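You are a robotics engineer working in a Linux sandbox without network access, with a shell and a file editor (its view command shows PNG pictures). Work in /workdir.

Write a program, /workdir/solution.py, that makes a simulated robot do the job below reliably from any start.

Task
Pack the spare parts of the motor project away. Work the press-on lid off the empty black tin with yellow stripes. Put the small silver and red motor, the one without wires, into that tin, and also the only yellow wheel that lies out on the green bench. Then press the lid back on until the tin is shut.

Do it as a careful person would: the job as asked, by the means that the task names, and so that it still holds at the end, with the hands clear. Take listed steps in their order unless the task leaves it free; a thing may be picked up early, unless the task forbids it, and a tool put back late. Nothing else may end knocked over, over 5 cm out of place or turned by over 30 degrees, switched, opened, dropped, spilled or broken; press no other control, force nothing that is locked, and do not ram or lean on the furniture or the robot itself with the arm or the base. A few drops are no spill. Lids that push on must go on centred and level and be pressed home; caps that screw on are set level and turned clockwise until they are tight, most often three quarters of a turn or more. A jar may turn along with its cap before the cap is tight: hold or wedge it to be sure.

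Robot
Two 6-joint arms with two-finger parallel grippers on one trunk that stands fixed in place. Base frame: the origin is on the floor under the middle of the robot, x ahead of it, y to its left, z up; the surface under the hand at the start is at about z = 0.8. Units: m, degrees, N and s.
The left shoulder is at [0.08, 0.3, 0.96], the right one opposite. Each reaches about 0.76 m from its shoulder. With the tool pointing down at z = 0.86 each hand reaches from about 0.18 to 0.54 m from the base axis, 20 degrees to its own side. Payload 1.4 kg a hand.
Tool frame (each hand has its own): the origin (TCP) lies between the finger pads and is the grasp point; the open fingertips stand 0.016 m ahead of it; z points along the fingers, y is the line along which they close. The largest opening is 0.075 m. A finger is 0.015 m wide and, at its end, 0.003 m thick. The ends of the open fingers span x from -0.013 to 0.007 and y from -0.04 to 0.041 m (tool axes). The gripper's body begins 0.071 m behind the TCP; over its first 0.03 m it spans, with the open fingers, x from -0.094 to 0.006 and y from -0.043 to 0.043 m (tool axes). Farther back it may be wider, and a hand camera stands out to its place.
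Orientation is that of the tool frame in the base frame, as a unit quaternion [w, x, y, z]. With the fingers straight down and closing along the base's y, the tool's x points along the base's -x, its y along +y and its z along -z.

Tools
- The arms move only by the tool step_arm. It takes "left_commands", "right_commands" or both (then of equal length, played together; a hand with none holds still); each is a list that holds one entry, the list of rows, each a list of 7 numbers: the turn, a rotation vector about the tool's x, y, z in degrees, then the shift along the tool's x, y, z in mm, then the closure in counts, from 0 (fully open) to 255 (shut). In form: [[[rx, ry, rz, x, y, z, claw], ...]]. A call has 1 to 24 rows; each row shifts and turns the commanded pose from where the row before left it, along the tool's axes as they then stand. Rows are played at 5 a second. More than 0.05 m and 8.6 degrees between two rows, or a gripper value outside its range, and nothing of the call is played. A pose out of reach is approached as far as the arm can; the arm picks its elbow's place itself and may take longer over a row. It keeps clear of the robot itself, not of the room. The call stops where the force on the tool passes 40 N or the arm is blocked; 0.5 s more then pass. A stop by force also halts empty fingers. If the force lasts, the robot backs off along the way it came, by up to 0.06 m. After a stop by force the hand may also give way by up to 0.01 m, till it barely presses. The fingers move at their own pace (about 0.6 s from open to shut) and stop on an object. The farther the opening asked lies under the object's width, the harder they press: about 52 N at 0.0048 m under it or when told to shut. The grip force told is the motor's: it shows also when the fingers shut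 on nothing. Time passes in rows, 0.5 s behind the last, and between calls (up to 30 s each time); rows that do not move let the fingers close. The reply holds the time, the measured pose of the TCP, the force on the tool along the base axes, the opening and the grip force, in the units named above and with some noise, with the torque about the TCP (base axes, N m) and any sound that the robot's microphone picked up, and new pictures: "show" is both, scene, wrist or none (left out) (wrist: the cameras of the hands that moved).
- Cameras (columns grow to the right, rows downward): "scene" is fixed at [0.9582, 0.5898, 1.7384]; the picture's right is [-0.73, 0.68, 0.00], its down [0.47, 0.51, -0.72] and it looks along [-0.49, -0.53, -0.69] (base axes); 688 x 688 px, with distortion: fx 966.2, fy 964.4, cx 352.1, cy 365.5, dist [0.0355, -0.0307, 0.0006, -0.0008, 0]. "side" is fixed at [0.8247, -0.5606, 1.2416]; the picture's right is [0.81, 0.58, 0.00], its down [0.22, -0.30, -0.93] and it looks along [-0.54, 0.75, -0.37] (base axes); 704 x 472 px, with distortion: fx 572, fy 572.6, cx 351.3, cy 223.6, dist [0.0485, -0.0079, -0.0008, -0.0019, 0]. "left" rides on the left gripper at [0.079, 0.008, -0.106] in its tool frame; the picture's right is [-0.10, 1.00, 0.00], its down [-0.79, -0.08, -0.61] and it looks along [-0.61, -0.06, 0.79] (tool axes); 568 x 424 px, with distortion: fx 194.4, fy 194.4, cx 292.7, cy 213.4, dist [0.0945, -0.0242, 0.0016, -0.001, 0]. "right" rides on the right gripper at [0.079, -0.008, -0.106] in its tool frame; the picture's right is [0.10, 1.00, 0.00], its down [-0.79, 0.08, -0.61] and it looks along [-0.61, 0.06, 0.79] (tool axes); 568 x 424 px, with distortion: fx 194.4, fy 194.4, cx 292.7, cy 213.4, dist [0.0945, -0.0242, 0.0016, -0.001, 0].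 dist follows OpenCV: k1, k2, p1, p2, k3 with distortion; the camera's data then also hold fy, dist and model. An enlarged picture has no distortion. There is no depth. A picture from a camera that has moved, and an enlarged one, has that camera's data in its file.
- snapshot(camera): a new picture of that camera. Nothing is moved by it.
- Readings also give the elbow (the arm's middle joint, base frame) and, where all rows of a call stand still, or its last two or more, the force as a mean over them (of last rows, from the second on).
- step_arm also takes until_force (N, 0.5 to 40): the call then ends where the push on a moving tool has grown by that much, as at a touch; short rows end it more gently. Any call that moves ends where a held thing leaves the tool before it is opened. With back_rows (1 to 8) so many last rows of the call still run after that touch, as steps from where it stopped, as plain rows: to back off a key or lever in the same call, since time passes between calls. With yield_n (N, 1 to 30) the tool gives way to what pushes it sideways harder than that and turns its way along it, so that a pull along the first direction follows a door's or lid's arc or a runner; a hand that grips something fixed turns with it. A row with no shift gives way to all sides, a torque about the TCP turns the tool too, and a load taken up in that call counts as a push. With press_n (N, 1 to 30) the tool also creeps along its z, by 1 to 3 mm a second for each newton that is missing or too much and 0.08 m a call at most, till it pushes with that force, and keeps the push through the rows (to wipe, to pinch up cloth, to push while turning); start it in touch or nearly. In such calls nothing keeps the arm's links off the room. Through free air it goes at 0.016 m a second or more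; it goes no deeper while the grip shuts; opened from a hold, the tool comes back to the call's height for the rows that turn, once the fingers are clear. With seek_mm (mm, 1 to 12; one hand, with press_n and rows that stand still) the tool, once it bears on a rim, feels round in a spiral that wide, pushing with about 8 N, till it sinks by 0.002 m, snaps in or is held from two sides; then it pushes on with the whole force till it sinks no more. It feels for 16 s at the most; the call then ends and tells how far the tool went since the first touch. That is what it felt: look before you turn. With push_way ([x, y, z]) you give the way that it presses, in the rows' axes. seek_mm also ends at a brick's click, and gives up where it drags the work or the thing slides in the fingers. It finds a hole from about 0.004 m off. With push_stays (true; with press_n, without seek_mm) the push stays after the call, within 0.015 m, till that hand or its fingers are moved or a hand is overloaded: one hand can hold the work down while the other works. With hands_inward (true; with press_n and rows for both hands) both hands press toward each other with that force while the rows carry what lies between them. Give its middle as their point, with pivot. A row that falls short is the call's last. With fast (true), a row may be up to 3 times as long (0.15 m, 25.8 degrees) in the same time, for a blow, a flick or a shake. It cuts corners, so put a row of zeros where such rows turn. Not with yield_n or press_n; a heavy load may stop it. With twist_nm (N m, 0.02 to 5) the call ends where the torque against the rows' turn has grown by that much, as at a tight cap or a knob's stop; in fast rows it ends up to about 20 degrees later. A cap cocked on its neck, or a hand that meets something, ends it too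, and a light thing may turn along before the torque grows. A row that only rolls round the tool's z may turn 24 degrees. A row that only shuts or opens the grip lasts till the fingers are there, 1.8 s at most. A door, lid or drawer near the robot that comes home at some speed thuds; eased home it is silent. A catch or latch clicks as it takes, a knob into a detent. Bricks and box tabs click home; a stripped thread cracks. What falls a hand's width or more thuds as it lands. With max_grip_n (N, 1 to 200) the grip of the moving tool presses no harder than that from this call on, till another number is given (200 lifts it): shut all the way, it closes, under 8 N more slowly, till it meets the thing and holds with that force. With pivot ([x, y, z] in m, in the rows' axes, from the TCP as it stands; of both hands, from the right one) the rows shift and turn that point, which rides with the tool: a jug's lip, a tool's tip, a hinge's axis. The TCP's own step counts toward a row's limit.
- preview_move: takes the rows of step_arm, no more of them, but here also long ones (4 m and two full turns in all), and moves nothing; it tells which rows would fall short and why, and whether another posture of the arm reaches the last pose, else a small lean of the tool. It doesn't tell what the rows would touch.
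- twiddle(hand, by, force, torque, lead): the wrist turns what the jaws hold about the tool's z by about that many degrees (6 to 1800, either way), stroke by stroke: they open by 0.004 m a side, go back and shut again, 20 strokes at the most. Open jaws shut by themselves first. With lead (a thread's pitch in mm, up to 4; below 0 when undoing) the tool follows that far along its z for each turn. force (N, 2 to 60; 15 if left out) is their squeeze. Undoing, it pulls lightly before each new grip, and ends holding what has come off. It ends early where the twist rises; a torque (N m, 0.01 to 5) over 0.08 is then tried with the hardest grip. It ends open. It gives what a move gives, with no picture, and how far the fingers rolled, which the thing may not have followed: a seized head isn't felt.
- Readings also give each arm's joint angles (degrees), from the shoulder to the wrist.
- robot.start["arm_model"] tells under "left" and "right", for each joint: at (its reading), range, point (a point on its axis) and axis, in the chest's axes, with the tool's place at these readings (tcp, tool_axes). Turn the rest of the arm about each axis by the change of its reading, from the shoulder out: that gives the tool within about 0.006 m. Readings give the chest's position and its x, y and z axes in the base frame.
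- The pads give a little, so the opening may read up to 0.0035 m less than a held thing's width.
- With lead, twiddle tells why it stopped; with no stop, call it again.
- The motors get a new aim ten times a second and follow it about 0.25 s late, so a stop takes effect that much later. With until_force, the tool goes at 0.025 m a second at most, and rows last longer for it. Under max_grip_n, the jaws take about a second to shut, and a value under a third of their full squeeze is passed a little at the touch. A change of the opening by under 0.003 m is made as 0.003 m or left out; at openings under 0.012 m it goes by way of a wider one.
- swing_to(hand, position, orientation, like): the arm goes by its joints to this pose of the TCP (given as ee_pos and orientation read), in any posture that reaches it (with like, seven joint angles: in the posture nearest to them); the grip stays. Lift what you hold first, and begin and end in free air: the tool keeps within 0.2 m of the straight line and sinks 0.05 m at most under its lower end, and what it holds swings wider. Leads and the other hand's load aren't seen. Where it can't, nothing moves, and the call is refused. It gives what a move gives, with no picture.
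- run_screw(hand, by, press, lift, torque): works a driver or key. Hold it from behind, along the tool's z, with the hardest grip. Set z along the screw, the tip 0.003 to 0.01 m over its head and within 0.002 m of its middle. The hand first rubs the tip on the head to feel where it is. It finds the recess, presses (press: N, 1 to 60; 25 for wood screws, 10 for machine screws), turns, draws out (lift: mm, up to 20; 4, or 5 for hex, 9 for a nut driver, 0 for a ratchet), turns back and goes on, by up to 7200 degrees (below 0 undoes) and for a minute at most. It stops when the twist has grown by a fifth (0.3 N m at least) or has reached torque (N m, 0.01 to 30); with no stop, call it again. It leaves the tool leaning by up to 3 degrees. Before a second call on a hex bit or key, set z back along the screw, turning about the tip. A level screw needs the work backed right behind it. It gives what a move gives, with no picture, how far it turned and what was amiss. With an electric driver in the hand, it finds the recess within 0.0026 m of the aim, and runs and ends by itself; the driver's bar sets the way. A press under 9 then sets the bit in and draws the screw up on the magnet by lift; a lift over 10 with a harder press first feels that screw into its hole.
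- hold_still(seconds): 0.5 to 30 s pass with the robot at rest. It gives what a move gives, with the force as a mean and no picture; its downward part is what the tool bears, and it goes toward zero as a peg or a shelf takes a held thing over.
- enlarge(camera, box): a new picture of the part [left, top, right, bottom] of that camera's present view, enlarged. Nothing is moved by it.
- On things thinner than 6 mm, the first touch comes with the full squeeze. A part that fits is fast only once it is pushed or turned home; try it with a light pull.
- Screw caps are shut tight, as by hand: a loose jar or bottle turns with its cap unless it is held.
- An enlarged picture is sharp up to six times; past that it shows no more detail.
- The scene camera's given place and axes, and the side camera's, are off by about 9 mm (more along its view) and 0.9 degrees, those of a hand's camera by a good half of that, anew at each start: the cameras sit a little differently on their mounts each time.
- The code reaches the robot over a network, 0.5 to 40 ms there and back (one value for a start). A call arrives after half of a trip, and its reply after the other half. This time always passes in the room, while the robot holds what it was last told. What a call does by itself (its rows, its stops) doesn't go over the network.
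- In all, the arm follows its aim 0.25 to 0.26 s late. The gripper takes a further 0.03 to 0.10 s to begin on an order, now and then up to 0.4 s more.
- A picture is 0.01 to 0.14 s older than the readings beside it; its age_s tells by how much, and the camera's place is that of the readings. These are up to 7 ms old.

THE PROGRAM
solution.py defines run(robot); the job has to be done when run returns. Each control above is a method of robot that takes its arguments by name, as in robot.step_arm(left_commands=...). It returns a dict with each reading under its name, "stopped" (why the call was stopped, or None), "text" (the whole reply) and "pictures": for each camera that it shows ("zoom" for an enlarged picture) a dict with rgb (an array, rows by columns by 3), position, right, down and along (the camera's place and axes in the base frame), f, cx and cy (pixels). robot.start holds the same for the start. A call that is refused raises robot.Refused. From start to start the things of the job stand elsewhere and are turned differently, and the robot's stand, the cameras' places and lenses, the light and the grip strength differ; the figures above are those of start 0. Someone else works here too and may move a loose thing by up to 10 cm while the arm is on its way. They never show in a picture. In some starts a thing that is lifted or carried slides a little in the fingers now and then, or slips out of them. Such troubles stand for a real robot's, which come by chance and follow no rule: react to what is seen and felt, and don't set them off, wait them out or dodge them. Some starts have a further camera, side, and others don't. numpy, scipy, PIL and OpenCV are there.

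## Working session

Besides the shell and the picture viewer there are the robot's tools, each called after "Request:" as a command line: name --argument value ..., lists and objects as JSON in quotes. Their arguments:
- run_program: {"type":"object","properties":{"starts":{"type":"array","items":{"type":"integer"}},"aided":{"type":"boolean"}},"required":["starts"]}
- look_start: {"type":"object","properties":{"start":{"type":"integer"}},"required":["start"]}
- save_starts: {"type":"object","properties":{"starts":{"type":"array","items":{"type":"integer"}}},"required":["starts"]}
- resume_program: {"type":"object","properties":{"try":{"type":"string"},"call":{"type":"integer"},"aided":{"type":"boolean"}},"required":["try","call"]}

Start 0 reads:
time_s: 0.0
left_ee_pos: [0.3934, 0.2997, 0.89]
left_orientation: [-0.008, 0.005, 1.0, 0.003]
left_ft_force: [-0.5, 0.4, 0.1]
left_wrist_torque: [-0.02, -0.03, -0.01]
left_width: 0.0749
left_finger_force: 0.1
left_joint angles: [0.3, 26.5, 0.0, 92.5, 61.9, 90.4, -0.3]
left_elbow: [0.198, 0.2989, 1.1959]
right_ee_pos: [0.3977, -0.2971, 0.8843]
right_orientation: [0.002, -0.004, 1.0, 0.005]
right_ft_force: [-0.2, 0.8, 0.4]
right_wrist_torque: [0.01, 0.03, 0.0]
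right_width: 0.0749
right_finger_force: 0.0
right_joint angles: [0.3, 26.8, 0.0, 93.3, 59.8, 89.4, -0.2]
right_elbow: [0.1989, -0.2991, 1.196]
chest position: [0.0002, -0.0001, 0.9601]
chest axes: [[1.0, 0.0, 0.0], [0.0, 1.0, 0.0], [0.0, 0.0, 1.0]]
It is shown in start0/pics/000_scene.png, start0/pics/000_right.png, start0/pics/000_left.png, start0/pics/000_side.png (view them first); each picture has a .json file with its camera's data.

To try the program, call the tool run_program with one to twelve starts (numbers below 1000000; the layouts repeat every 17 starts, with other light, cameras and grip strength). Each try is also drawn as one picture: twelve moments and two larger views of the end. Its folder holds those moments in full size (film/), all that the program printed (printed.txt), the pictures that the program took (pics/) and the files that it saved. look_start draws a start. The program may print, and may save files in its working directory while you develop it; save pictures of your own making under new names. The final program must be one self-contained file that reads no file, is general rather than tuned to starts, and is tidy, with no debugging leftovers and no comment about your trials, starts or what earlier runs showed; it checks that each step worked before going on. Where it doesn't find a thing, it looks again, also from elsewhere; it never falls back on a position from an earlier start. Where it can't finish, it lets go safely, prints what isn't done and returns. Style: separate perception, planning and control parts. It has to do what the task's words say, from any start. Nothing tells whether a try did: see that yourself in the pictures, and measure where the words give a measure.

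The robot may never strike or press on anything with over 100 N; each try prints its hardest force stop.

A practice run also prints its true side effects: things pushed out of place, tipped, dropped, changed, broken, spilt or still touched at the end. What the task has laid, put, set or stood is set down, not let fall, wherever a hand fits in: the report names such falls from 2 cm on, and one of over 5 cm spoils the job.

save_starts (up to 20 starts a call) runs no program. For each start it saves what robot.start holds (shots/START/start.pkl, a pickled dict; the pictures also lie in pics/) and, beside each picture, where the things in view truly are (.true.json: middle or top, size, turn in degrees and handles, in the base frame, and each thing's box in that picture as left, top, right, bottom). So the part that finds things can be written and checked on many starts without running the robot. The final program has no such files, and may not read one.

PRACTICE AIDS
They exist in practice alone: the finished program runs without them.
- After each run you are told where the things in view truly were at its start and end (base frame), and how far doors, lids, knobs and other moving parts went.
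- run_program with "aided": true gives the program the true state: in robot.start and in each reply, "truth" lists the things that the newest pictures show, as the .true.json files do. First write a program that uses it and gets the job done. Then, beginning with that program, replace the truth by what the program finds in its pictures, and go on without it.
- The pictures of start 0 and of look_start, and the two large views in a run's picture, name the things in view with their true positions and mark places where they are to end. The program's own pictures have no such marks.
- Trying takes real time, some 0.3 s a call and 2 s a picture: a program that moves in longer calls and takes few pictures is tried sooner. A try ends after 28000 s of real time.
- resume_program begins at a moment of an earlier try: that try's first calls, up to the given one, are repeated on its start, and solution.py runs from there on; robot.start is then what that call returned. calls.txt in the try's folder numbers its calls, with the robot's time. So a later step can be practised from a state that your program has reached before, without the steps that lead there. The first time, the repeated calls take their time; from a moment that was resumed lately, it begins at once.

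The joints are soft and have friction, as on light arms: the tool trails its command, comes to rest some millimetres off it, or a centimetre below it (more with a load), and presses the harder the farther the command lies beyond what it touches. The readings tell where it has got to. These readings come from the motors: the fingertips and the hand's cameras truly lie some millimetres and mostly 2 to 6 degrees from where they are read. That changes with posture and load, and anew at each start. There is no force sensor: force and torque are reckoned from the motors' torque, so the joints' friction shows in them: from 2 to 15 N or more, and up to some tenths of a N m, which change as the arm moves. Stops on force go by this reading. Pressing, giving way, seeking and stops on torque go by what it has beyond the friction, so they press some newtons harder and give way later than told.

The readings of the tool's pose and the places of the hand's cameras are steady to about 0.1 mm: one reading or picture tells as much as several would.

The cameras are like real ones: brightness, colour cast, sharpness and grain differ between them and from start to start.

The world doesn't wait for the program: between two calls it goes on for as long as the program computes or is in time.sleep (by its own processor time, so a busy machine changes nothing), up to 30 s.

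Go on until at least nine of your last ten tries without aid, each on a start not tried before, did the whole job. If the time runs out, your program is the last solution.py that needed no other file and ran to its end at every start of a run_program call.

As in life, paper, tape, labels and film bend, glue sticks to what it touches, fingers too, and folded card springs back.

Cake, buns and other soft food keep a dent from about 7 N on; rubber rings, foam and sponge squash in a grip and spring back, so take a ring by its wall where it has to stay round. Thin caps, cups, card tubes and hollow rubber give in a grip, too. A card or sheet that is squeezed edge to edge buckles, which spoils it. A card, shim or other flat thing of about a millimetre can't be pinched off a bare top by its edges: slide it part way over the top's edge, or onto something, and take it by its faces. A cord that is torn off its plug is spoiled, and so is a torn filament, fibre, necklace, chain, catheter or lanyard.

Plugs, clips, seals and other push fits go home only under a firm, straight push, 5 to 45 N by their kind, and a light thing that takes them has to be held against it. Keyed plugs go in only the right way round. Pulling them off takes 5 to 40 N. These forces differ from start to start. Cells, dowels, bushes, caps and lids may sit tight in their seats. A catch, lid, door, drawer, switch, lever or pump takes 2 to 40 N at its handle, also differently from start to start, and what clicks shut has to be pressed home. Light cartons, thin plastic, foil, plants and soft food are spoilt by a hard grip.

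```bash
cd /workdir; ls -laR . | head -60; nproc; free -g; python3 -c "import cv2, scipy, numpy, sys; print(cv2.__version__, scipy.__version__, numpy.__version__, sys.version)"; pip list 2>/dev/null
```

```text
.:
total 16
drwxr-xr-x  4 agent agent 4096 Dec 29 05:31 .
drwxr-xr-x 22 root  root  4096 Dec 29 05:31 ..
drwxr-xr-x  2 agent agent 4096 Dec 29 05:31 pics
drwxr-xr-x  3 agent agent 4096 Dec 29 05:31 start0

./pics:
total 8
drwxr-xr-x 2 agent agent 4096 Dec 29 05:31 .
drwxr-xr-x 4 agent agent 4096 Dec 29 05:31 ..

./start0:
total 12
drwxr-xr-x 3 agent agent 4096 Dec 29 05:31 .
drwxr-xr-x 4 agent agent 4096 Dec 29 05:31 ..
drwxr-xr-x 2 agent agent 4096 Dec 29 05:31 pics

./start0/pics:
total 1888
drwxr-xr-x 2 agent agent   4096 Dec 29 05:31 .
drwxr-xr-x 3 agent agent   4096 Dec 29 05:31 ..
-rw-r--r-- 1 agent agent    276 Jan  1  1970 000_left.json
-rw-r--r-- 1 agent agent 367221 Jan  1  1970 000_left.png
-rw-r--r-- 1 agent agent    275 Jan  1  1970 000_right.json
-rw-r--r-- 1 agent agent 361703 Jan  1  1970 000_right.png
-rw-r--r-- 1 agent agent    277 Jan  1  1970 000_scene.json
-rw-r--r-- 1 agent agent 711115 Jan  1  1970 000_scene.png
-rw-r--r-- 1 agent agent    277 Jan  1  1970 000_side.json
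-rw-r--r-- 1 agent agent 461277 Jan  1  1970 000_side.png
2
               total        used        free      shared  buff/cache   available
Mem:               3           0           3           0           0           3
Swap:              0           0           0
4.12.0 1.16.1 2.3.5 3.13.15 (main, Aug  5 2026, 12:25:43) [GCC 15.3.0]
```

View /workdir/start0/pics/000_scene.png

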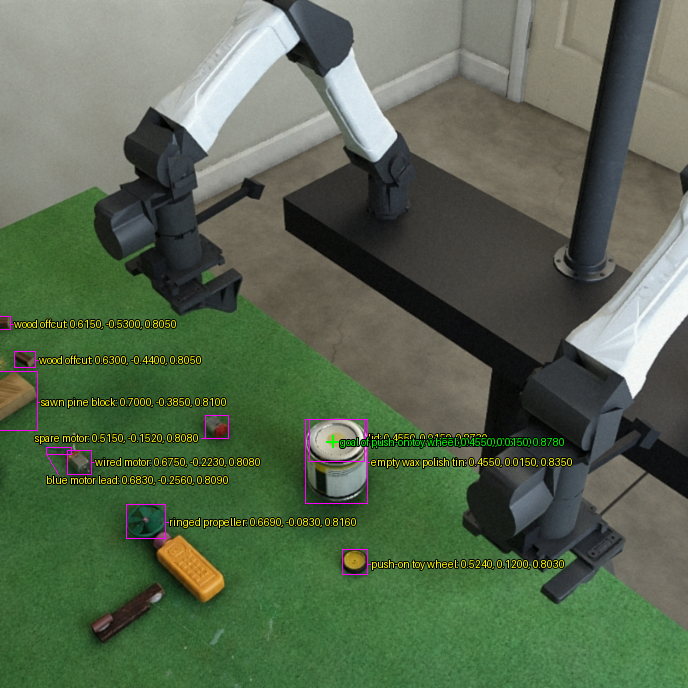

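View /workdir/start0/pics/000_right.png

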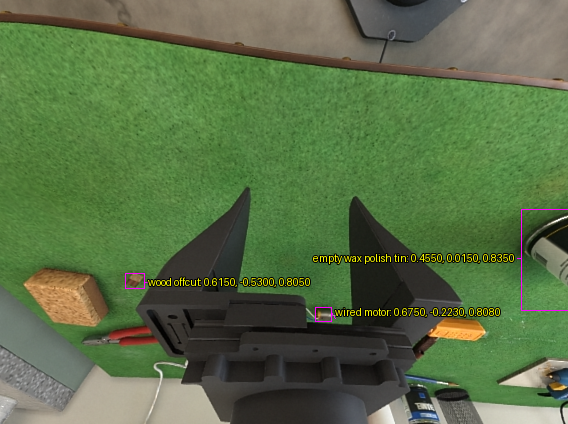

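View /workdir/start0/pics/000_left.png

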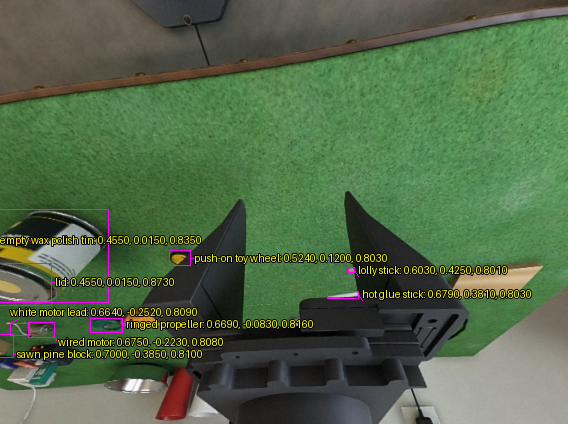

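View /workdir/start0/pics/000_side.png

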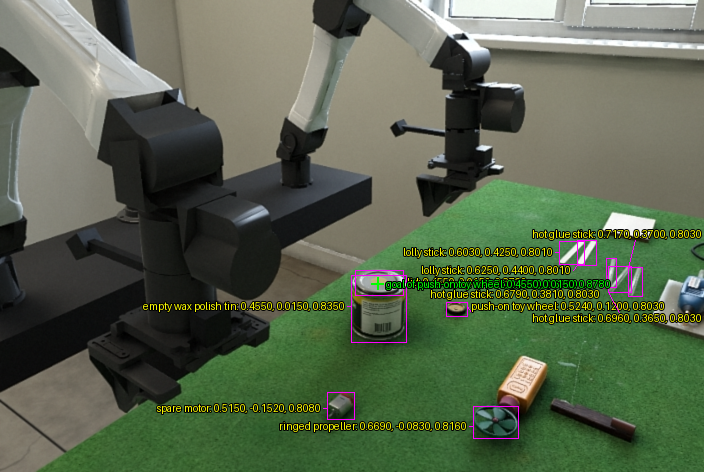

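Request:
save_starts --starts '[0,1,2,3,4,5,6,7,8,9,10,11,12,13,14,15,16]'

```text
shots/0: start.pkl, pics/000_scene.true.json, pics/000_right.true.json, pics/000_left.true.json, pics/000_side.true.json
shots/1: start.pkl, pics/000_scene.true.json, pics/000_right.true.json, pics/000_left.true.json, pics/000_side.true.json
shots/2: start.pkl, pics/000_scene.true.json, pics/000_right.true.json, pics/000_left.true.json, pics/000_side.true.json
shots/3: start.pkl, pics/000_scene.true.json, pics/000_right.true.json, pics/000_left.true.json, pics/000_side.true.json
shots/4: start.pkl, pics/000_scene.true.json, pics/000_right.true.json, pics/000_left.true.json, pics/000_side.true.json
shots/5: start.pkl, pics/000_scene.true.json, pics/000_right.true.json, pics/000_left.true.json, pics/000_side.true.json
shots/6: start.pkl, pics/000_scene.true.json, pics/000_right.true.json, pics/000_left.true.json, pics/000_side.true.json
shots/7: start.pkl, pics/000_scene.true.json, pics/000_right.true.json, pics/000_left.true.json, pics/000_side.true.json
shots/8: start.pkl, pics/000_scene.true.json, pics/000_right.true.json, pics/000_left.true.json, pics/000_side.true.json
shots/9: start.pkl, pics/000_scene.true.json, pics/000_right.true.json, pics/000_left.true.json, pics/000_side.true.json
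shots/10: start.pkl, pics/000_scene.true.json, pics/000_right.true.json, pics/000_left.true.json, pics/000_side.true.json
shots/11: start.pkl, pics/000_scene.true.json, pics/000_right.true.json, pics/000_left.true.json, pics/000_side.true.json
shots/12: start.pkl, pics/000_scene.true.json, pics/000_right.true.json, pics/000_left.true.json, pics/000_side.true.json
shots/13: start.pkl, pics/000_scene.true.json, pics/000_right.true.json, pics/000_left.true.json, pics/000_side.true.json
shots/14: start.pkl, pics/000_scene.true.json, pics/000_right.true.json, pics/000_left.true.json, pics/000_side.true.json
shots/15: start.pkl, pics/000_scene.true.json, pics/000_right.true.json, pics/000_left.true.json, pics/000_side.true.json
shots/16: start.pkl, pics/000_scene.true.json, pics/000_right.true.json, pics/000_left.true.json, pics/000_side.true.json
```

```bash
cd /workdir; cat start0/pics/*.json; ls -R shots | head -40
```

```text
{"position": [0.3144, 0.3076, 0.9962], "right": [0.1071, 0.9942, 0.006], "down": [0.7963, -0.0894, 0.5982], "along": [0.5953, -0.0594, -0.8013], "f": 194.4, "cx": 292.7, "cy": 213.4, "fy": 194.4, "dist": [0.0945, -0.0242, 0.0016, -0.001, 0], "model": "radial", "age_s": 0.022}{"position": [0.3185, -0.3057, 0.9911], "right": [-0.1062, 0.9943, 0.01], "down": [0.7851, 0.0777, 0.6144], "along": [0.6102, 0.0731, -0.7889], "f": 194.4, "cx": 292.7, "cy": 213.4, "fy": 194.4, "dist": [0.0945, -0.0242, 0.0016, -0.001, 0], "model": "radial", "age_s": 0.037}{"position": [0.9582, 0.5898, 1.7384], "right": [-0.7331, 0.6801, 0.0], "down": [0.4712, 0.5079, -0.7211], "along": [-0.4904, -0.5287, -0.6928], "f": 966.2, "cx": 352.1, "cy": 365.5, "fy": 964.4, "dist": [0.0355, -0.0307, 0.0006, -0.0008, 0], "model": "radial", "age_s": 0.039}{"position": [0.8247, -0.5606, 1.2416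], "right": [0.8126, 0.5828, 0.0], "down": [0.2185, -0.3046, -0.9271], "along": [-0.5403, 0.7534, -0.3749], "f": 572.0, "cx": 351.3, "cy": 223.6, "fy": 572.6, "dist": [0.0485, -0.0079, -0.0008, -0.0019, 0], "model": "radial", "age_s": 0.02}shots:
0
1
10
11
12
13
14
15
16
2
3
4
5
6
7
8
9

shots/0:
pics
start.pkl

shots/0/pics:
000_left.json
000_left.png
000_left.true.json
000_right.json
000_right.png
000_right.true.json
000_scene.json
000_scene.png
000_scene.true.json
000_side.json
000_side.png
000_side.true.json

shots/1:
pics
start.pkl
```

```bash
cd /workdir; cat shots/0/pics/000_scene.true.json; echo; python3 -c "
import pickle,pprint
d=pickle.load(open('shots/0/start.pkl','rb'))
for k,v in d.items():
    if k=='pictures':
        for c,p in v.items(): print(c,{a:(b.shape if a=='rgb' else b) for a,b in p.items()})
    else: print(k,':',v)
"
python3 - <<'E'
import json,pickle
for s in range(17):
    t=json.load(open(f'/workdir/shots/{s}/pics/000_scene.true.json'))
    d=pickle.load(open(f'/workdir/shots/{s}/start.pkl','rb'))
    print(s,list(d['pictures']),d['left_ee_pos'],d['right_ee_pos'],d['pictures']['scene']['position'],d['pictures']['scene']['rgb'].shape)
E
```

```text
{"time_s": 0.0, "things": [{"name": "empty wax polish tin", "centre": [0.455, 0.015, 0.835], "size": [0.072, 0.072, 0.071], "yaw": -75.0, "tilt": 0, "foot_top_z": [0.8, 0.871], "box": [305, 419, 367, 503]}, {"name": "spare motor", "centre": [0.515, -0.152, 0.808], "size": [0.016, 0.02, 0.029], "yaw": -90.0, "tilt": 90, "foot_top_z": [0.8, 0.816], "box": [205, 415, 228, 438]}, {"name": "push-on toy wheel", "centre": [0.524, 0.12, 0.803], "size": [0.03, 0.029, 0.007], "yaw": -104.0, "tilt": 0, "foot_top_z": [0.8, 0.807], "box": [342, 549, 367, 574]}, {"name": "lolly stick", "centre": [0.603, 0.425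, 0.801], "size": [0.114, 0.01, 0.002], "yaw": -92.0, "tilt": 0, "foot_top_z": [0.8, 0.802]}, {"name": "white motor lead", "centre": [0.664, -0.252, 0.809], "corners": [[0.672, -0.233, 0.817], [0.672, -0.233, 0.817], [0.654, -0.271, 0.801], [0.654, -0.271, 0.801]], "top_z": 0.818}, {"name": "wood offcut", "centre": [0.63, -0.44, 0.805], "size": [0.026, 0.011, 0.01], "yaw": -75.0, "tilt": 0, "foot_top_z": [0.8, 0.81], "box": [14, 351, 35, 367]}, {"name": "lolly stick", "centre": [0.625, 0.44, 0.801], "size": [0.114, 0.01, 0.002], "yaw": -87.0, "tilt": 0, "foot_top_z": [0.8, 0.802]}, {"name": "lid", "centre": [0.455, 0.015, 0.873], "size": [0.071, 0.071, 0.004], "yaw": -75.0, "tilt": 0, "foot_top_z": [0.872, 0.875], "box": [309, 419, 364, 461]}, {"name": "wired motor", "centre": [0.675, -0.223, 0.808], "size": [0.016, 0.02, 0.029], "yaw": 90.0, "tilt": 90, "foot_top_z": [0.8, 0.816], "box": [67, 450, 91, 474]}, {"name": "blue motor lead", "centre": [0.683, -0.256, 0.809], "corners": [[0.69, -0.279, 0.801], [0.678, -0.233, 0.817], [0.678, -0.233, 0.817], [0.69, -0.279, 0.801]], "top_z": 0.818, "box": [46, 447, 71, 454]}, {"name": "hot glue stick", "centre": [0.679, 0.381, 0.803], "size": [0.007, 0.007, 0.1], "yaw": -171.0, "tilt": 90, "foot_top_z": [0.799, 0.808]}, {"name": "hot glue stick", "centre": [0.696, 0.365, 0.803], "size": [0.007, 0.007, 0.1], "yaw": 177.0, "tilt": 90, "foot_top_z": [0.799, 0.808]}, {"name": "sawn pine block", "centre": [0.7, -0.385, 0.81], "size": [0.09, 0.045, 0.02], "yaw": 5.0, "tilt": 0, "foot_top_z": [0.8, 0.82], "box": [-16, 371, 37, 430]}, {"name": "wood offcut", "centre": [0.615, -0.53, 0.805], "size": [0.018, 0.015, 0.01], "yaw": -35.0, "tilt": 0, "foot_top_z": [0.8, 0.81], "box": [-5, 316, 10, 329]}, {"name": "hot glue stick", "centre": [0.717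, 0.37, 0.803], "size": [0.007, 0.007, 0.1], "yaw": 4.0, "tilt": 90, "foot_top_z": [0.799, 0.808]}, {"name": "ringed propeller", "centre": [0.669, -0.083, 0.816], "size": [0.046, 0.045, 0.006], "yaw": -90.0, "tilt": 0, "foot_top_z": [0.813, 0.819], "box": [126, 504, 165, 538]}]}
stopped : None
text : time_s: 0.0
left_ee_pos: [0.3934, 0.2997, 0.89]
left_orientation: [-0.008, 0.005, 1.0, 0.003]
left_ft_force: [-0.5, 0.4, 0.1]
left_wrist_torque: [-0.02, -0.03, -0.01]
left_width: 0.0749
left_finger_force: 0.1
left_joint angles: [0.3, 26.5, 0.0, 92.5, 61.9, 90.4, -0.3]
left_elbow: [0.198, 0.2989, 1.1959]
right_ee_pos: [0.3977, -0.2971, 0.8843]
right_orientation: [0.002, -0.004, 1.0, 0.005]
right_ft_force: [-0.2, 0.8, 0.4]
right_wrist_torque: [0.01, 0.03, 0.0]
right_width: 0.0749
right_finger_force: 0.0
right_joint angles: [0.3, 26.8, 0.0, 93.3, 59.8, 89.4, -0.2]
right_elbow: [0.1989, -0.2991, 1.196]
chest position: [0.0002, -0.0001, 0.9601]
chest axes: [[1.0, 0.0, 0.0], [0.0, 1.0, 0.0], [0.0, 0.0, 1.0]]
time_s : 0.0
left_ee_pos : [0.3934, 0.2997, 0.89]
left_orientation : [-0.008, 0.005, 1.0, 0.003]
left_ft_force : [-0.5, 0.4, 0.1]
left_wrist_torque : [-0.02, -0.03, -0.01]
left_width : 0.0749
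left_finger_force : 0.1
left_joint angles : [0.3, 26.5, 0.0, 92.5, 61.9, 90.4, -0.3]
left_elbow : [0.198, 0.2989, 1.1959]
right_ee_pos : [0.3977, -0.2971, 0.8843]
right_orientation : [0.002, -0.004, 1.0, 0.005]
right_ft_force : [-0.2, 0.8, 0.4]
right_wrist_torque : [0.01, 0.03, 0.0]
right_width : 0.0749
right_finger_force : 0.0
right_joint angles : [0.3, 26.8, 0.0, 93.3, 59.8, 89.4, -0.2]
right_elbow : [0.1989, -0.2991, 1.196]
chest position : [0.0002, -0.0001, 0.9601]
chest axes : [[1.0, 0.0, 0.0], [0.0, 1.0, 0.0], [0.0, 0.0, 1.0]]
scene {'position': array([0.9582, 0.5898, 1.7384]), 'right': array([-0.7331,  0.6801,  0.    ]), 'down': array([ 0.4712,  0.5079, -0.7211]), 'along': array([-0.4904, -0.5287, -0.6928]), 'f': 966.2, 'cx': 352.1, 'cy': 365.5, 'fy': 964.4, 'dist': array([ 0.0355, -0.0307,  0.0006, -0.0008,  0.    ]), 'model': 'radial', 'age_s': 0.039, 'rgb': (688, 688, 3)}
right {'position': array([ 0.3185, -0.3057,  0.9911]), 'right': array([-0.1062,  0.9943,  0.01  ]), 'down': array([0.7851, 0.0777, 0.6144]), 'along': array([ 0.6102,  0.0731, -0.7889]), 'f': 194.4, 'cx': 292.7, 'cy': 213.4, 'fy': 194.4, 'dist': array([ 0.0945, -0.0242,  0.0016, -0.001 ,  0.    ]), 'model': 'radial', 'age_s': 0.037, 'rgb': (424, 568, 3)}
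left {'position': array([0.3144, 0.3076, 0.9962]), 'right': array([0.1071, 0.9942, 0.006 ]), 'down': array([ 0.7963, -0.0894,  0.5982]), 'along': array([ 0.5953, -0.0594, -0.8013]), 'f': 194.4, 'cx': 292.7, 'cy': 213.4, 'fy': 194.4, 'dist': array([ 0.0945, -0.0242,  0.0016, -0.001 ,  0.    ]), 'model': 'radial', 'age_s': 0.022, 'rgb': (424, 568, 3)}
side {'position': array([ 0.8247, -0.5606,  1.2416]), 'right': array([0.8126, 0.5828, 0.    ]), 'down': array([ 0.2185, -0.3046, -0.9271]), 'along': array([-0.5403,  0.7534, -0.3749]), 'f': 572.0, 'cx': 351.3, 'cy': 223.6, 'fy': 572.6, 'dist': array([ 0.0485, -0.0079, -0.0008, -0.0019,  0.    ]), 'model': 'radial', 'age_s': 0.02, 'rgb': (472, 704, 3)}
arm_model : {'left': {'at': [0.28, 26.52, 0.0, 92.52, 61.88, 90.41, -0.29], 'range': [[-148.0, 173.0], [-88.0, 118.0], [0.0, 0.0], [2.0, 175.0], [-88.0, 88.0], [2.0, 178.0], [-118.0, 118.0]], 'point': [[0.06, 0.3, -0.0409], [0.08, 0.2999, 0.0], [0.08, 0.2999, 0.0], [0.1979, 0.2993, 0.2362], [0.4412, 0.2981, 0.1697], [0.4795, 0.2979, 0.0951], [0.4395, 0.2984, 0.0605]], 'axis': [[0.0, 0.0, -1.0], [0.0049, 1.0, 0.0], [0.0, 0.0, 0.0], [0.0049, 1.0, 0.0], [0.0049, 1.0, 0.0], [0.9999, -0.0049, -0.016], [0.016, -0.0073, 0.9998]], 'slides': [False, False, False, False, False, False, False], 'tcp': [0.3934, 0.2998, -0.0698], 'tool_axes': [[-0.9998, 0.01, 0.0161], [0.0101, 0.9999, 0.0072], [-0.016, 0.0073, -0.9998]]}, 'right': {'at': [0.26, 26.77, 0.0, 93.31, 59.75, 89.45, -0.22], 'range': [[-148.0, 173.0], [-88.0, 118.0], [0.0, 0.0], [2.0, 175.0], [-88.0, 88.0], [2.0, 178.0], [-118.0, 118.0]], 'point': [[0.06, -0.3, -0.0409], [0.08, -0.2999, 0.0], [0.08, -0.2999, 0.0], [0.1989, -0.2994, 0.2357], [0.441, -0.2983, 0.1648], [0.4807, -0.2981, 0.091], [0.4413, -0.298, 0.0556]], 'axis': [[0.0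, 0.0, 1.0], [-0.0045, 1.0, 0.0], [0.0, 0.0, 0.0], [-0.0045, 1.0, 0.0], [-0.0045, 1.0, 0.0], [-1.0, -0.0045, -0.003], [0.003, 0.0096, -1.0]], 'slides': [False, False, False, False, False, False, False], 'tcp': [0.3977, -0.2971, -0.0756], 'tool_axes': [[-1.0, -0.0082, -0.0031], [-0.0083, 0.9999, 0.0096], [0.003, 0.0096, -1.0]]}}
0 ['scene', 'right', 'left', 'side'] [0.3934, 0.2997, 0.89] [0.3977, -0.2971, 0.8843] [0.9582 0.5898 1.7384] (688, 688, 3)
1 ['scene', 'right', 'left', 'side'] [0.3937, 0.2997, 0.886] [0.3971, -0.2996, 0.8843] [0.6046 0.6722 1.5017] (688, 688, 3)
2 ['scene', 'right', 'left', 'side'] [0.3976, 0.3002, 0.8862] [0.3972, -0.2996, 0.8847] [ 0.7137 -0.4199  1.5153] (688, 688, 3)
3 ['scene', 'right', 'left', 'side'] [0.3976, 0.3002, 0.8852] [0.3971, -0.299, 0.8845] [ 0.8416 -0.1381  1.626 ] (688, 688, 3)
4 ['scene', 'right', 'left', 'side'] [0.3943, 0.3004, 0.8934] [0.3983, -0.3007, 0.8844] [ 0.8271 -0.3292  1.4555] (688, 688, 3)
5 ['scene', 'right', 'left', 'side'] [0.3966, 0.3012, 0.8851] [0.3987, -0.3028, 0.8844] [ 0.8299 -0.2695  1.5317] (688, 688, 3)
6 ['scene', 'right', 'left', 'side'] [0.3982, 0.2964, 0.8853] [0.3943, -0.2995, 0.8842] [ 0.4602 -0.442   1.6136] (688, 688, 3)
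7 ['scene', 'right', 'left', 'side'] [0.3972, 0.3002, 0.8853] [0.3992, -0.2995, 0.8847] [0.7675 0.16   1.6247] (688, 688, 3)
8 ['scene', 'right', 'left', 'side'] [0.4003, 0.2994, 0.8852] [0.3986, -0.3017, 0.8845] [0.8425 0.077  1.5486] (688, 688, 3)
9 ['scene', 'right', 'left', 'side'] [0.3936, 0.2996, 0.8861] [0.3964, -0.3007, 0.8845] [-0.2696  0.5155  1.8909] (688, 688, 3)
10 ['scene', 'right', 'left', 'side'] [0.3997, 0.3003, 0.8856] [0.3994, -0.2994, 0.8851] [0.8911 0.0273 1.5979] (688, 688, 3)
11 ['scene', 'right', 'left', 'side'] [0.3974, 0.2999, 0.8852] [0.3974, -0.3031, 0.8844] [-0.2884  0.6959  1.6226] (688, 688, 3)
12 ['scene', 'right', 'left', 'side'] [0.3973, 0.301, 0.885] [0.397, -0.3004, 0.8843] [ 0.6006 -0.2826  1.6538] (688, 688, 3)
13 ['scene', 'right', 'left', 'side'] [0.3966, 0.2995, 0.8856] [0.3957, -0.3005, 0.8846] [ 0.7081 -0.611   1.9081] (688, 688, 3)
14 ['scene', 'right', 'left', 'side'] [0.3966, 0.2994, 0.8858] [0.394, -0.3006, 0.885] [0.9075 0.352  1.4011] (688, 688, 3)
15 ['scene', 'right', 'left', 'side'] [0.3967, 0.3019, 0.8847] [0.3968, -0.3021, 0.8842] [ 0.7394 -0.4401  1.5536] (688, 688, 3)
16 ['scene', 'right', 'left', 'side'] [0.3974, 0.3017, 0.8856] [0.3981, -0.3013, 0.8847] [ 0.7798 -0.0546  1.6281] (688, 688, 3)
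```

```bash
cd /workdir; python3 - <<'E'
import json,pickle,cv2,numpy as np
ims=[]
for s in range(17):
    t=json.load(open(f'/workdir/shots/{s}/pics/000_scene.true.json'))
    d=pickle.load(open(f'/workdir/shots/{s}/start.pkl','rb'))
    print(s, [(x['name'][:12],x['centre'],x.get('yaw'),x.get('size') if s==0 else '') for x in t['things'] if x['name'] in('empty wax polish tin','spare motor','push-on toy wheel','wired motor')], len(t['things']))
    im=d['pictures']['scene']['rgb'][:,:,::-1].copy()
    cv2.putText(im,str(s),(10,40),0,1.3,(0,255,255),3)
    ims.append(cv2.resize(im,(500,500),interpolation=cv2.INTER_AREA))
ims.append(np.zeros_like(ims[0]))
for k in range(2):
    cv2.imwrite(f'/tmp/m{k}.png',np.vstack([np.hstack(ims[k*9+i*3:k*9+i*3+3]) for i in range(3)]))
E
```

```text
0 [('empty wax po', [0.455, 0.015, 0.835], -75.0, [0.072, 0.072, 0.071]), ('spare motor', [0.515, -0.152, 0.808], -90.0, [0.016, 0.02, 0.029]), ('push-on toy ', [0.524, 0.12, 0.803], -104.0, [0.03, 0.029, 0.007]), ('wired motor', [0.675, -0.223, 0.808], 90.0, [0.016, 0.02, 0.029])] 16
1 [('empty wax po', [0.416, -0.048, 0.835], 78.0, ''), ('spare motor', [0.515, -0.102, 0.808], -90.0, ''), ('push-on toy ', [0.561, 0.326, 0.803], 132.0, ''), ('wired motor', [0.675, -0.173, 0.808], 90.0, '')] 16
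2 [('empty wax po', [0.468, 0.175, 0.835], -108.0, ''), ('spare motor', [0.465, -0.102, 0.808], -90.0, ''), ('push-on toy ', [0.386, 0.205, 0.803], -153.0, ''), ('wired motor', [0.625, -0.173, 0.808], 90.0, '')] 16
3 [('empty wax po', [0.398, 0.161, 0.835], 42.0, ''), ('spare motor', [0.415, -0.102, 0.808], -90.0, ''), ('push-on toy ', [0.464, 0.305, 0.803], -139.0, ''), ('wired motor', [0.575, -0.173, 0.808], 90.0, '')] 16
4 [('empty wax po', [0.389, 0.058, 0.835], 91.0, ''), ('spare motor', [0.415, -0.152, 0.808], -90.0, ''), ('push-on toy ', [0.403, 0.174, 0.803], -45.0, ''), ('wired motor', [0.575, -0.223, 0.808], 90.0, '')] 16
5 [('empty wax po', [0.412, 0.15, 0.835], 4.0, ''), ('spare motor', [0.415, -0.102, 0.808], -90.0, ''), ('push-on toy ', [0.448, 0.243, 0.803], -22.0, ''), ('wired motor', [0.575, -0.173, 0.808], 90.0, '')] 16
6 [('empty wax po', [0.393, -0.05, 0.835], 11.0, ''), ('spare motor', [0.465, -0.102, 0.808], -90.0, ''), ('push-on toy ', [0.524, 0.163, 0.803], 3.0, ''), ('wired motor', [0.625, -0.173, 0.808], 90.0, '')] 16
7 [('empty wax po', [0.437, 0.023, 0.835], 123.0, ''), ('spare motor', [0.515, -0.102, 0.808], -90.0, ''), ('push-on toy ', [0.479, 0.146, 0.803], -20.0, ''), ('wired motor', [0.675, -0.173, 0.808], 90.0, '')] 16
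8 [('empty wax po', [0.443, 0.076, 0.835], -42.0, ''), ('spare motor', [0.465, -0.052, 0.808], -90.0, ''), ('push-on toy ', [0.343, 0.195, 0.803], -132.0, ''), ('wired motor', [0.625, -0.123, 0.808], 90.0, '')] 16
9 [('empty wax po', [0.366, 0.089, 0.835], -28.0, ''), ('spare motor', [0.465, -0.102, 0.808], -90.0, ''), ('push-on toy ', [0.395, 0.314, 0.803], 13.0, ''), ('wired motor', [0.625, -0.173, 0.808], 90.0, '')] 16
10 [('empty wax po', [0.45, 0.126, 0.835], -172.0, ''), ('spare motor', [0.515, -0.102, 0.808], -90.0, ''), ('push-on toy ', [0.531, 0.239, 0.803], -97.0, ''), ('wired motor', [0.675, -0.173, 0.808], 90.0, '')] 16
11 [('empty wax po', [0.436, -0.019, 0.835], -145.0, ''), ('spare motor', [0.465, -0.102, 0.808], -90.0, ''), ('push-on toy ', [0.421, 0.158, 0.803], -127.0, ''), ('wired motor', [0.625, -0.173, 0.808], 90.0, '')] 16
12 [('empty wax po', [0.377, 0.163, 0.835], 0.0, ''), ('spare motor', [0.415, -0.052, 0.808], -90.0, ''), ('push-on toy ', [0.281, 0.179, 0.803], 69.0, ''), ('wired motor', [0.575, -0.123, 0.808], 90.0, '')] 16
13 [('empty wax po', [0.338, 0.078, 0.835], 163.0, ''), ('spare motor', [0.465, -0.102, 0.808], -90.0, ''), ('push-on toy ', [0.474, 0.262, 0.803], -37.0, ''), ('wired motor', [0.625, -0.173, 0.808], 90.0, '')] 16
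14 [('empty wax po', [0.387, 0.078, 0.835], 1.0, ''), ('spare motor', [0.515, -0.102, 0.808], -90.0, ''), ('push-on toy ', [0.481, 0.235, 0.803], -160.0, ''), ('wired motor', [0.675, -0.173, 0.808], 90.0, '')] 16
15 [('empty wax po', [0.471, 0.061, 0.835], 35.0, ''), ('spare motor', [0.415, -0.102, 0.808], -90.0, ''), ('push-on toy ', [0.43, 0.313, 0.803], -123.0, ''), ('wired motor', [0.575, -0.173, 0.808], 90.0, '')] 16
16 [('empty wax po', [0.481, 0.085, 0.835], -42.0, ''), ('spare motor', [0.465, -0.102, 0.808], -90.0, ''), ('push-on toy ', [0.399, 0.147, 0.803], -174.0, ''), ('wired motor', [0.625, -0.173, 0.808], 90.0, '')] 16
```

View /tmp/m0.png

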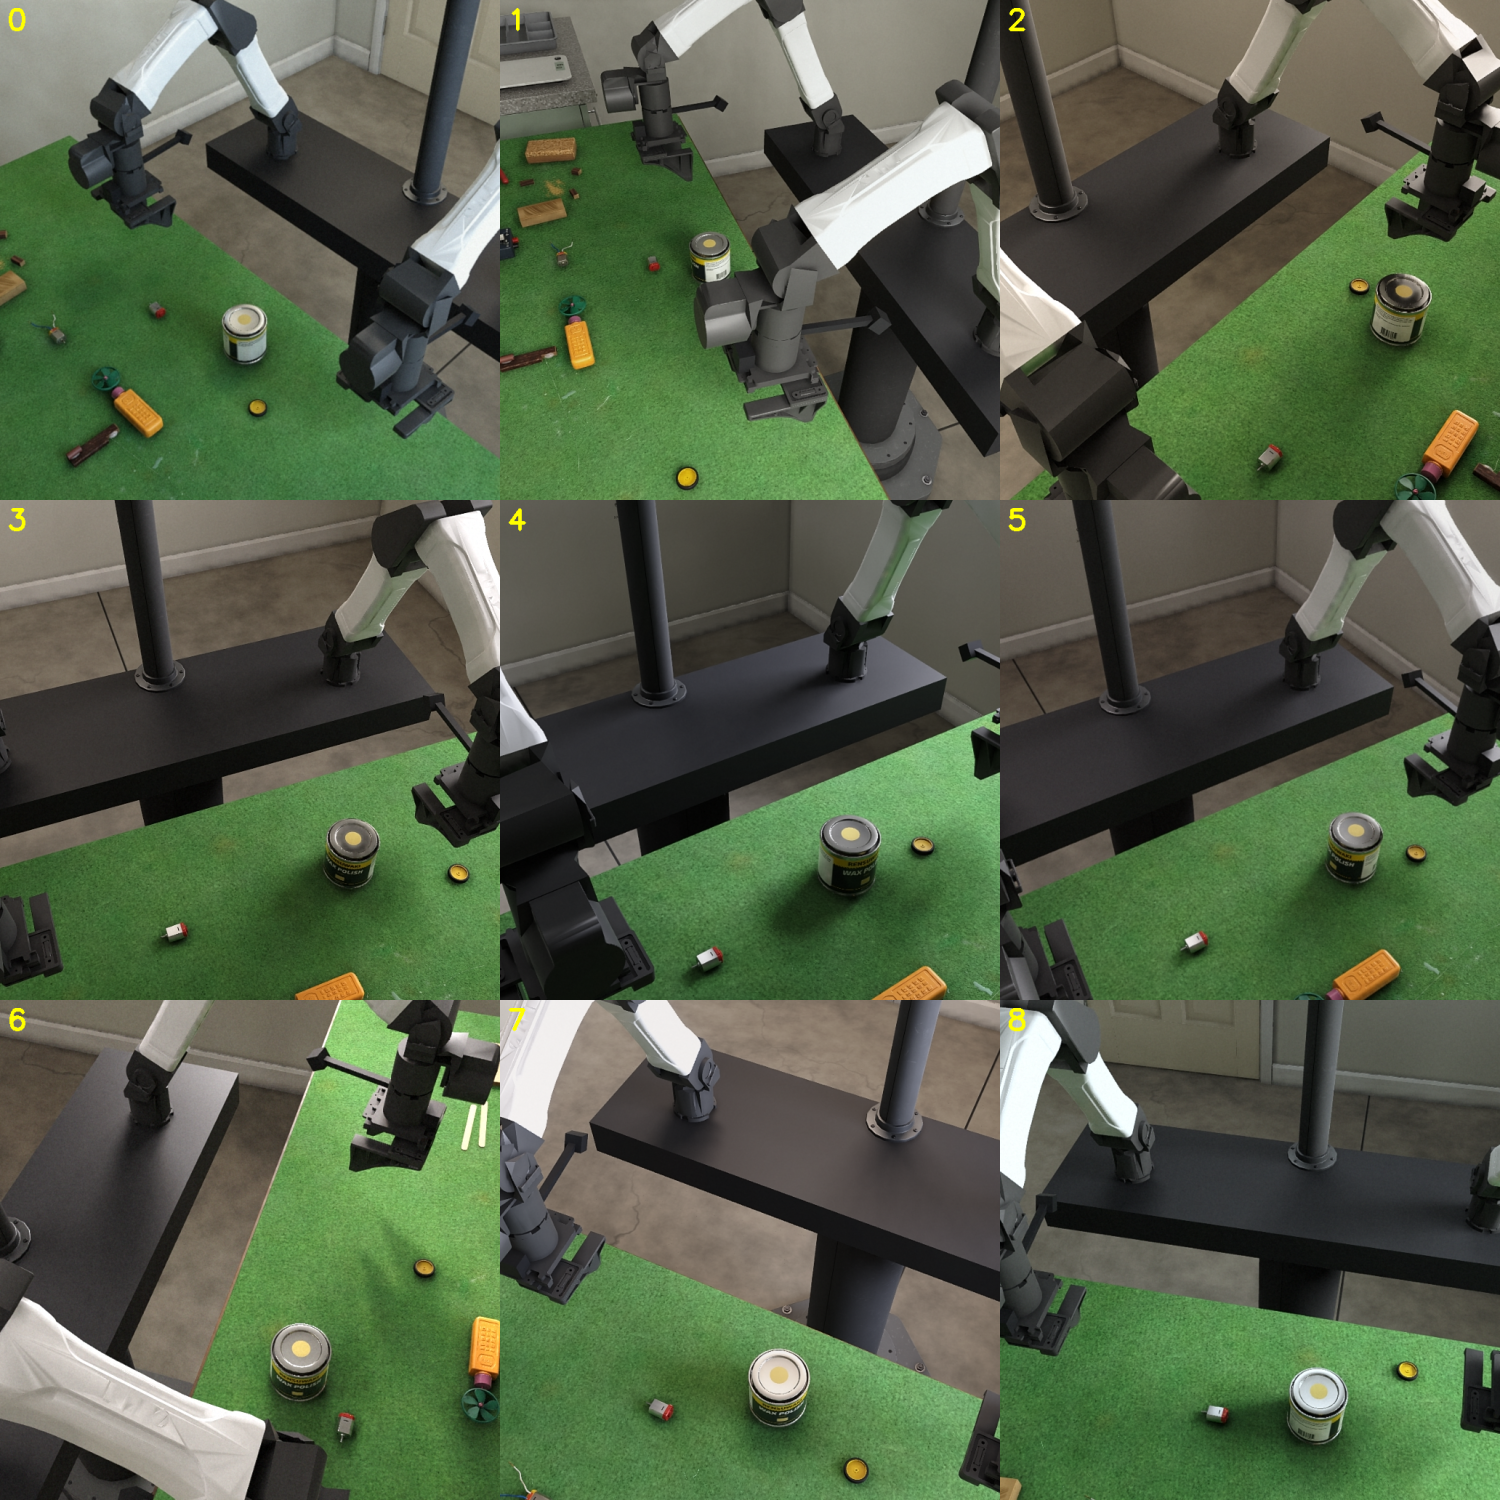

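View /tmp/m1.png

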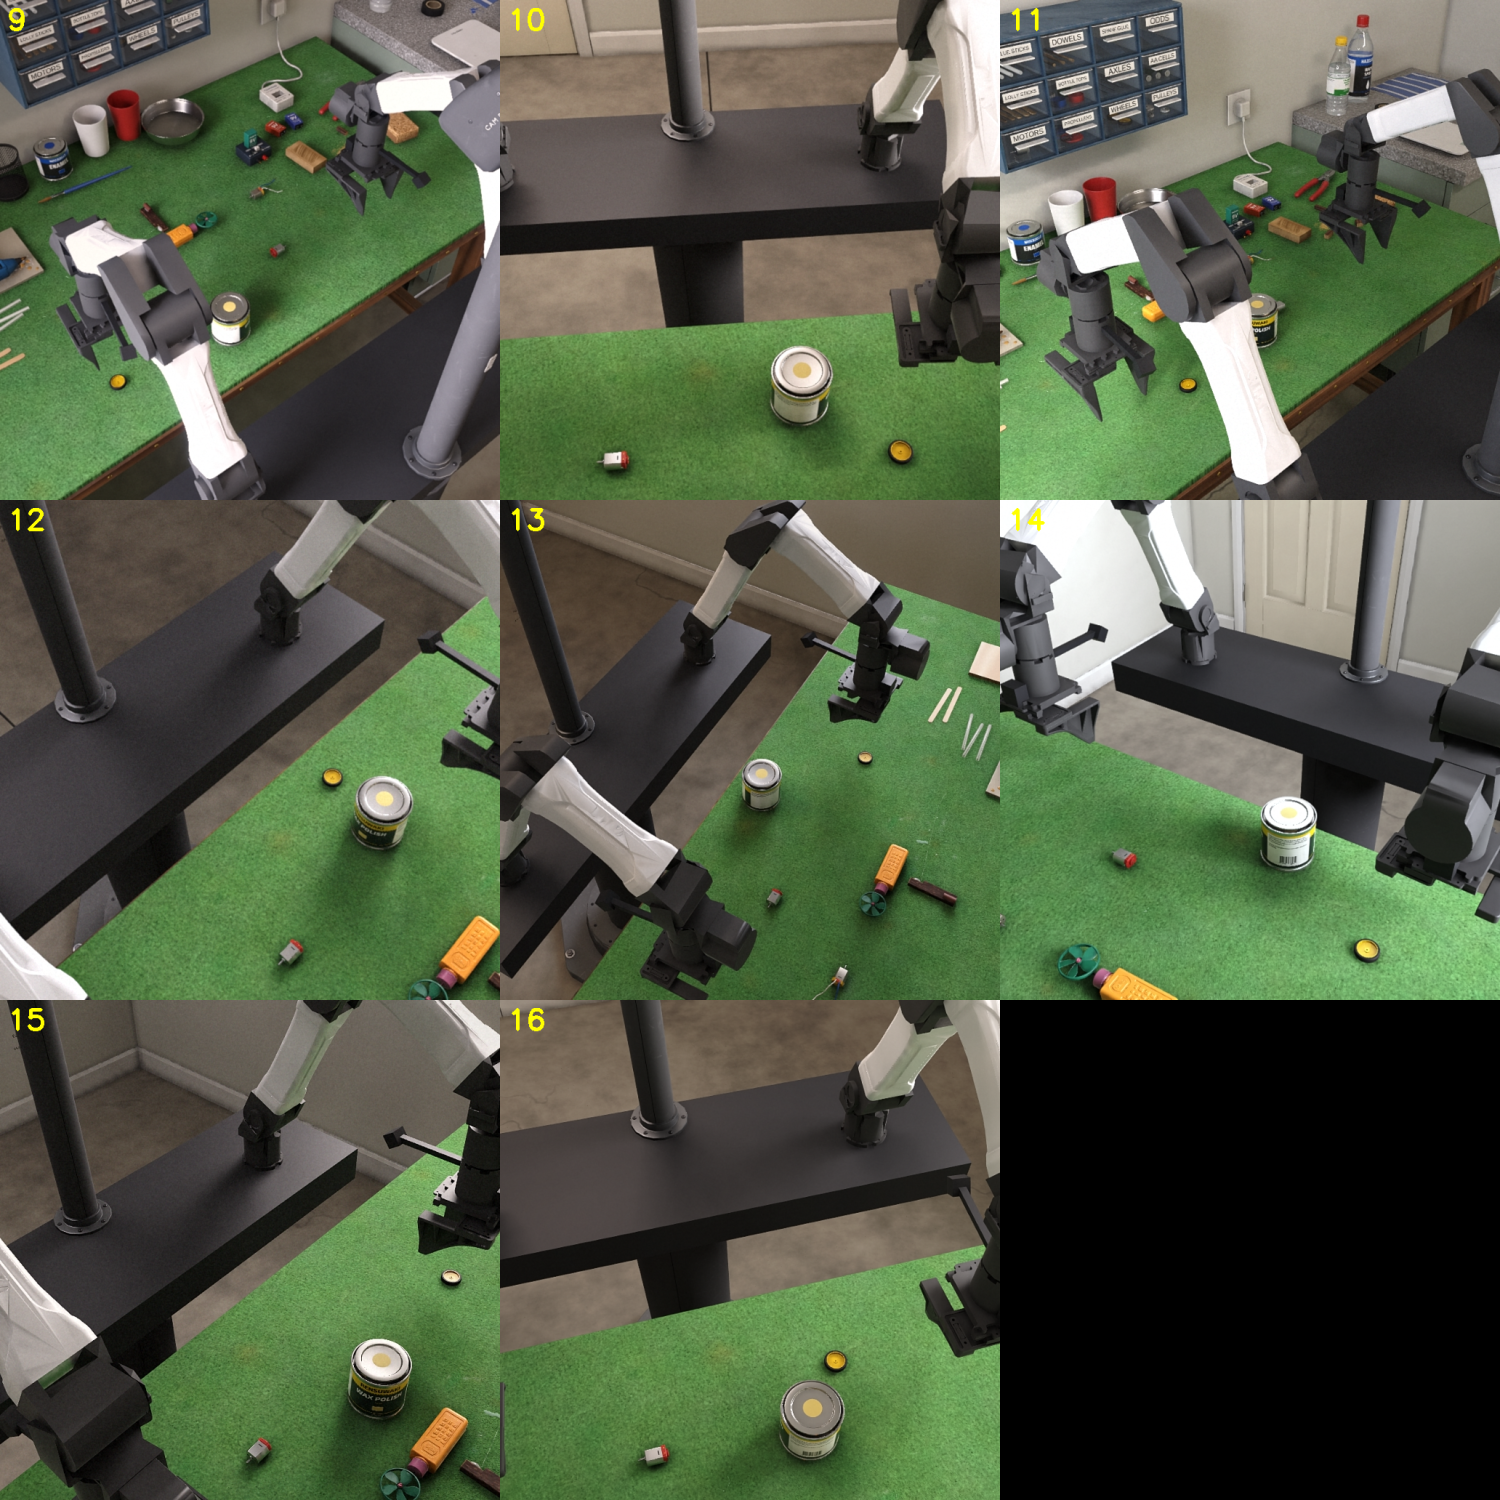

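```bash
cd /workdir; cat > solution.py <<'E'
import numpy as np, cv2
def run(robot):
    for t in robot.start.get("truth", []): print(t)
    for cam, box in (("side",[335,255,425,355]),("scene",[285,405,385,515]),("side",[310,380,370,430]),("side",[430,290,485,330]),("side",[380,110,540,240]),("side",[60,280,280,430]),("left",[0,190,120,320])):
        r = robot.enlarge(camera=cam, box=box)
        p = r["pictures"]["zoom"]
        print({k:(v.shape if k=='rgb' else v) for k,v in p.items()})
        print(r["text"])
        print(r.keys())
E
```

```text
(no output)
```

Request:
run_program --starts '[0]' --aided true

```text
start 0: the program ran to its end; ended at 0 s after 7 calls; force stops 0; side effects: none; picture: runs/002_start0/film.png
truly, at the start (base frame, m): empty wax polish tin middle [0.455, 0.015, 0.835], turned -75.0 degrees; spare motor middle [0.515, -0.152, 0.808], turned -90.0 degrees; push-on toy wheel middle [0.524, 0.12, 0.803], turned -104.0 degrees; lolly stick middle [0.603, 0.425, 0.801], turned -92.0 degrees; white motor lead middle [0.664, -0.252, 0.809]; wood offcut middle [0.63, -0.44, 0.805], turned -75.0 degrees; lolly stick middle [0.625, 0.44, 0.801], turned -87.0 degrees; lid middle [0.455, 0.015, 0.873], turned -75.0 degrees; wired motor middle [0.675, -0.223, 0.808], turned 90.0 degrees; blue motor lead middle [0.683, -0.256, 0.809]; hot glue stick middle [0.679, 0.381, 0.803], turned -171.0 degrees; hot glue stick middle [0.696, 0.365, 0.803], turned 177.0 degrees; sawn pine block middle [0.7, -0.385, 0.81], turned 5.0 degrees; wood offcut middle [0.615, -0.53, 0.805], turned -35.0 degrees; hot glue stick middle [0.717, 0.37, 0.803], turned 4.0 degrees; ringed propeller middle [0.669, -0.083, 0.816], turned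 -90.0 degrees
truly, at the end (base frame, m): empty wax polish tin middle [0.455, 0.015, 0.835], turned -75.0 degrees; spare motor middle [0.515, -0.152, 0.808], turned -90.0 degrees; push-on toy wheel middle [0.524, 0.12, 0.803], turned -104.0 degrees; lolly stick middle [0.603, 0.425, 0.801], turned -92.0 degrees; white motor lead middle [0.664, -0.252, 0.809]; wood offcut middle [0.63, -0.44, 0.805], turned -75.0 degrees; lolly stick middle [0.625, 0.44, 0.801], turned -87.0 degrees; lid middle [0.455, 0.015, 0.873], turned -75.0 degrees; wired motor middle [0.675, -0.223, 0.808], turned 90.0 degrees; blue motor lead middle [0.683, -0.256, 0.809]; hot glue stick middle [0.679, 0.381, 0.803], turned -171.0 degrees; hot glue stick middle [0.696, 0.365, 0.803], turned 177.0 degrees; sawn pine block middle [0.7, -0.385, 0.81], turned 5.0 degrees; wood offcut middle [0.615, -0.53, 0.805], turned -35.0 degrees; hot glue stick middle [0.717, 0.37, 0.803], turned 4.0 degrees; ringed propeller middle [0.669, -0.083, 0.816], turned -90.0 degrees
truly, parts that move: red spare motor shaft turns from 0 (shut) to 360 (open) degrees: 0 at the start, 0 to 0 on the way, 0 at the end
', '4.75 times; it has an f, cx and cy of its own', 'truth', 'pictures'])
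{'position': array([0.9582, 0.5898, 1.7384]), 'right': array([-0.7331,  0.6801,  0.    ]), 'down': array([ 0.4712,  0.5079, -0.7211]), 'along': array([-0.4904, -0.5287, -0.6928]), 'f': 6039.9, 'cx': 450.5, 'cy': -247.3, 'age_s': 0.049, 'rgb': (688, 688, 3)}
6.25 times; it has an f, cx and cy of its own
dict_keys(['stopped', 'text', '6.25 times; it has an f, cx and cy of its own', 'truth', 'pictures'])
{'position': array([ 0.8247, -0.5606,  1.2416]), 'right': array([0.8126, 0.5828, 0.    ]), 'down': array([ 0.2185, -0.3046, -0.9271]), 'along': array([-0.5403,  0.7534, -0.3749]), 'f': 5489.1, 'cx': 459.1, 'cy': -1494.5, 'age_s': 0.037, 'rgb': (474, 704, 3)}
9.60 times; it has an f, cx and cy of its own
dict_keys(['stopped', 'text', '9.60 times; it has an f, cx and cy of its own', 'truth', 'pictures'])
{'position': array([ 0.8247, -0.5606,  1.2416]), 'right': array([0.8126, 0.5828, 0.    ]), 'down': array([ 0.2185, -0.3046, -0.9271]), 'along': array([-0.5403,  0.7534, -0.3749]), 'f': 6784.0, 'cx': -905.8, 'cy': -785.1, 'age_s': 0.034, 'rgb': (474, 704, 3)}
11.86 times; it has an f, cx and cy of its own
dict_keys(['stopped', 'text', '11.86 times; it has an f, cx and cy of its own', 'truth', 'pictures'])
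{'position': array([ 0.8247, -0.5606,  1.2416]), 'right': array([0.8126, 0.5828, 0.    ]), 'down': array([ 0.2185, -0.3046, -0.9271]), 'along': array([-0.5403,  0.7534, -0.3749]), 'f': 2089.8, 'cx': -44.0, 'cy': 413.5, 'age_s': 0.03, 'rgb': (474, 704, 3)}
3.65 times; it has an f, cx and cy of its own
dict_keys(['stopped', 'text', '3.65 times; it has an f, cx and cy of its own', 'truth', 'pictures'])
{'position': array([ 0.8247, -0.5606,  1.2416]), 'right': array([0.8126, 0.5828, 0.    ]), 'down': array([ 0.2185, -0.3046, -0.9271]), 'along': array([-0.5403,  0.7534, -0.3749]), 'f': 1816.4, 'cx': 919.9, 'cy': -176.9, 'age_s': 0.027, 'rgb': (474, 704, 3)}
3.18 times; it has an f, cx and cy of its own
dict_keys(['stopped', 'text', '3.18 times; it has an f, cx and cy of its own', 'truth', 'pictures'])
{'position': array([0.3144, 0.3075, 0.9962]), 'right': array([0.1078, 0.9941, 0.0061]), 'down': array([ 0.7962, -0.09  ,  0.5982]), 'along': array([ 0.5953, -0.0596, -0.8013]), 'f': 673.5, 'cx': 966.1, 'cy': 77.3, 'age_s': 0.025, 'rgb': (421, 568, 3)}
3.46 times; it has an f, cx and cy of its own
dict_keys(['stopped', 'text', '3.46 times; it has an f, cx and cy of its own', 'truth', 'pictures'])
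```

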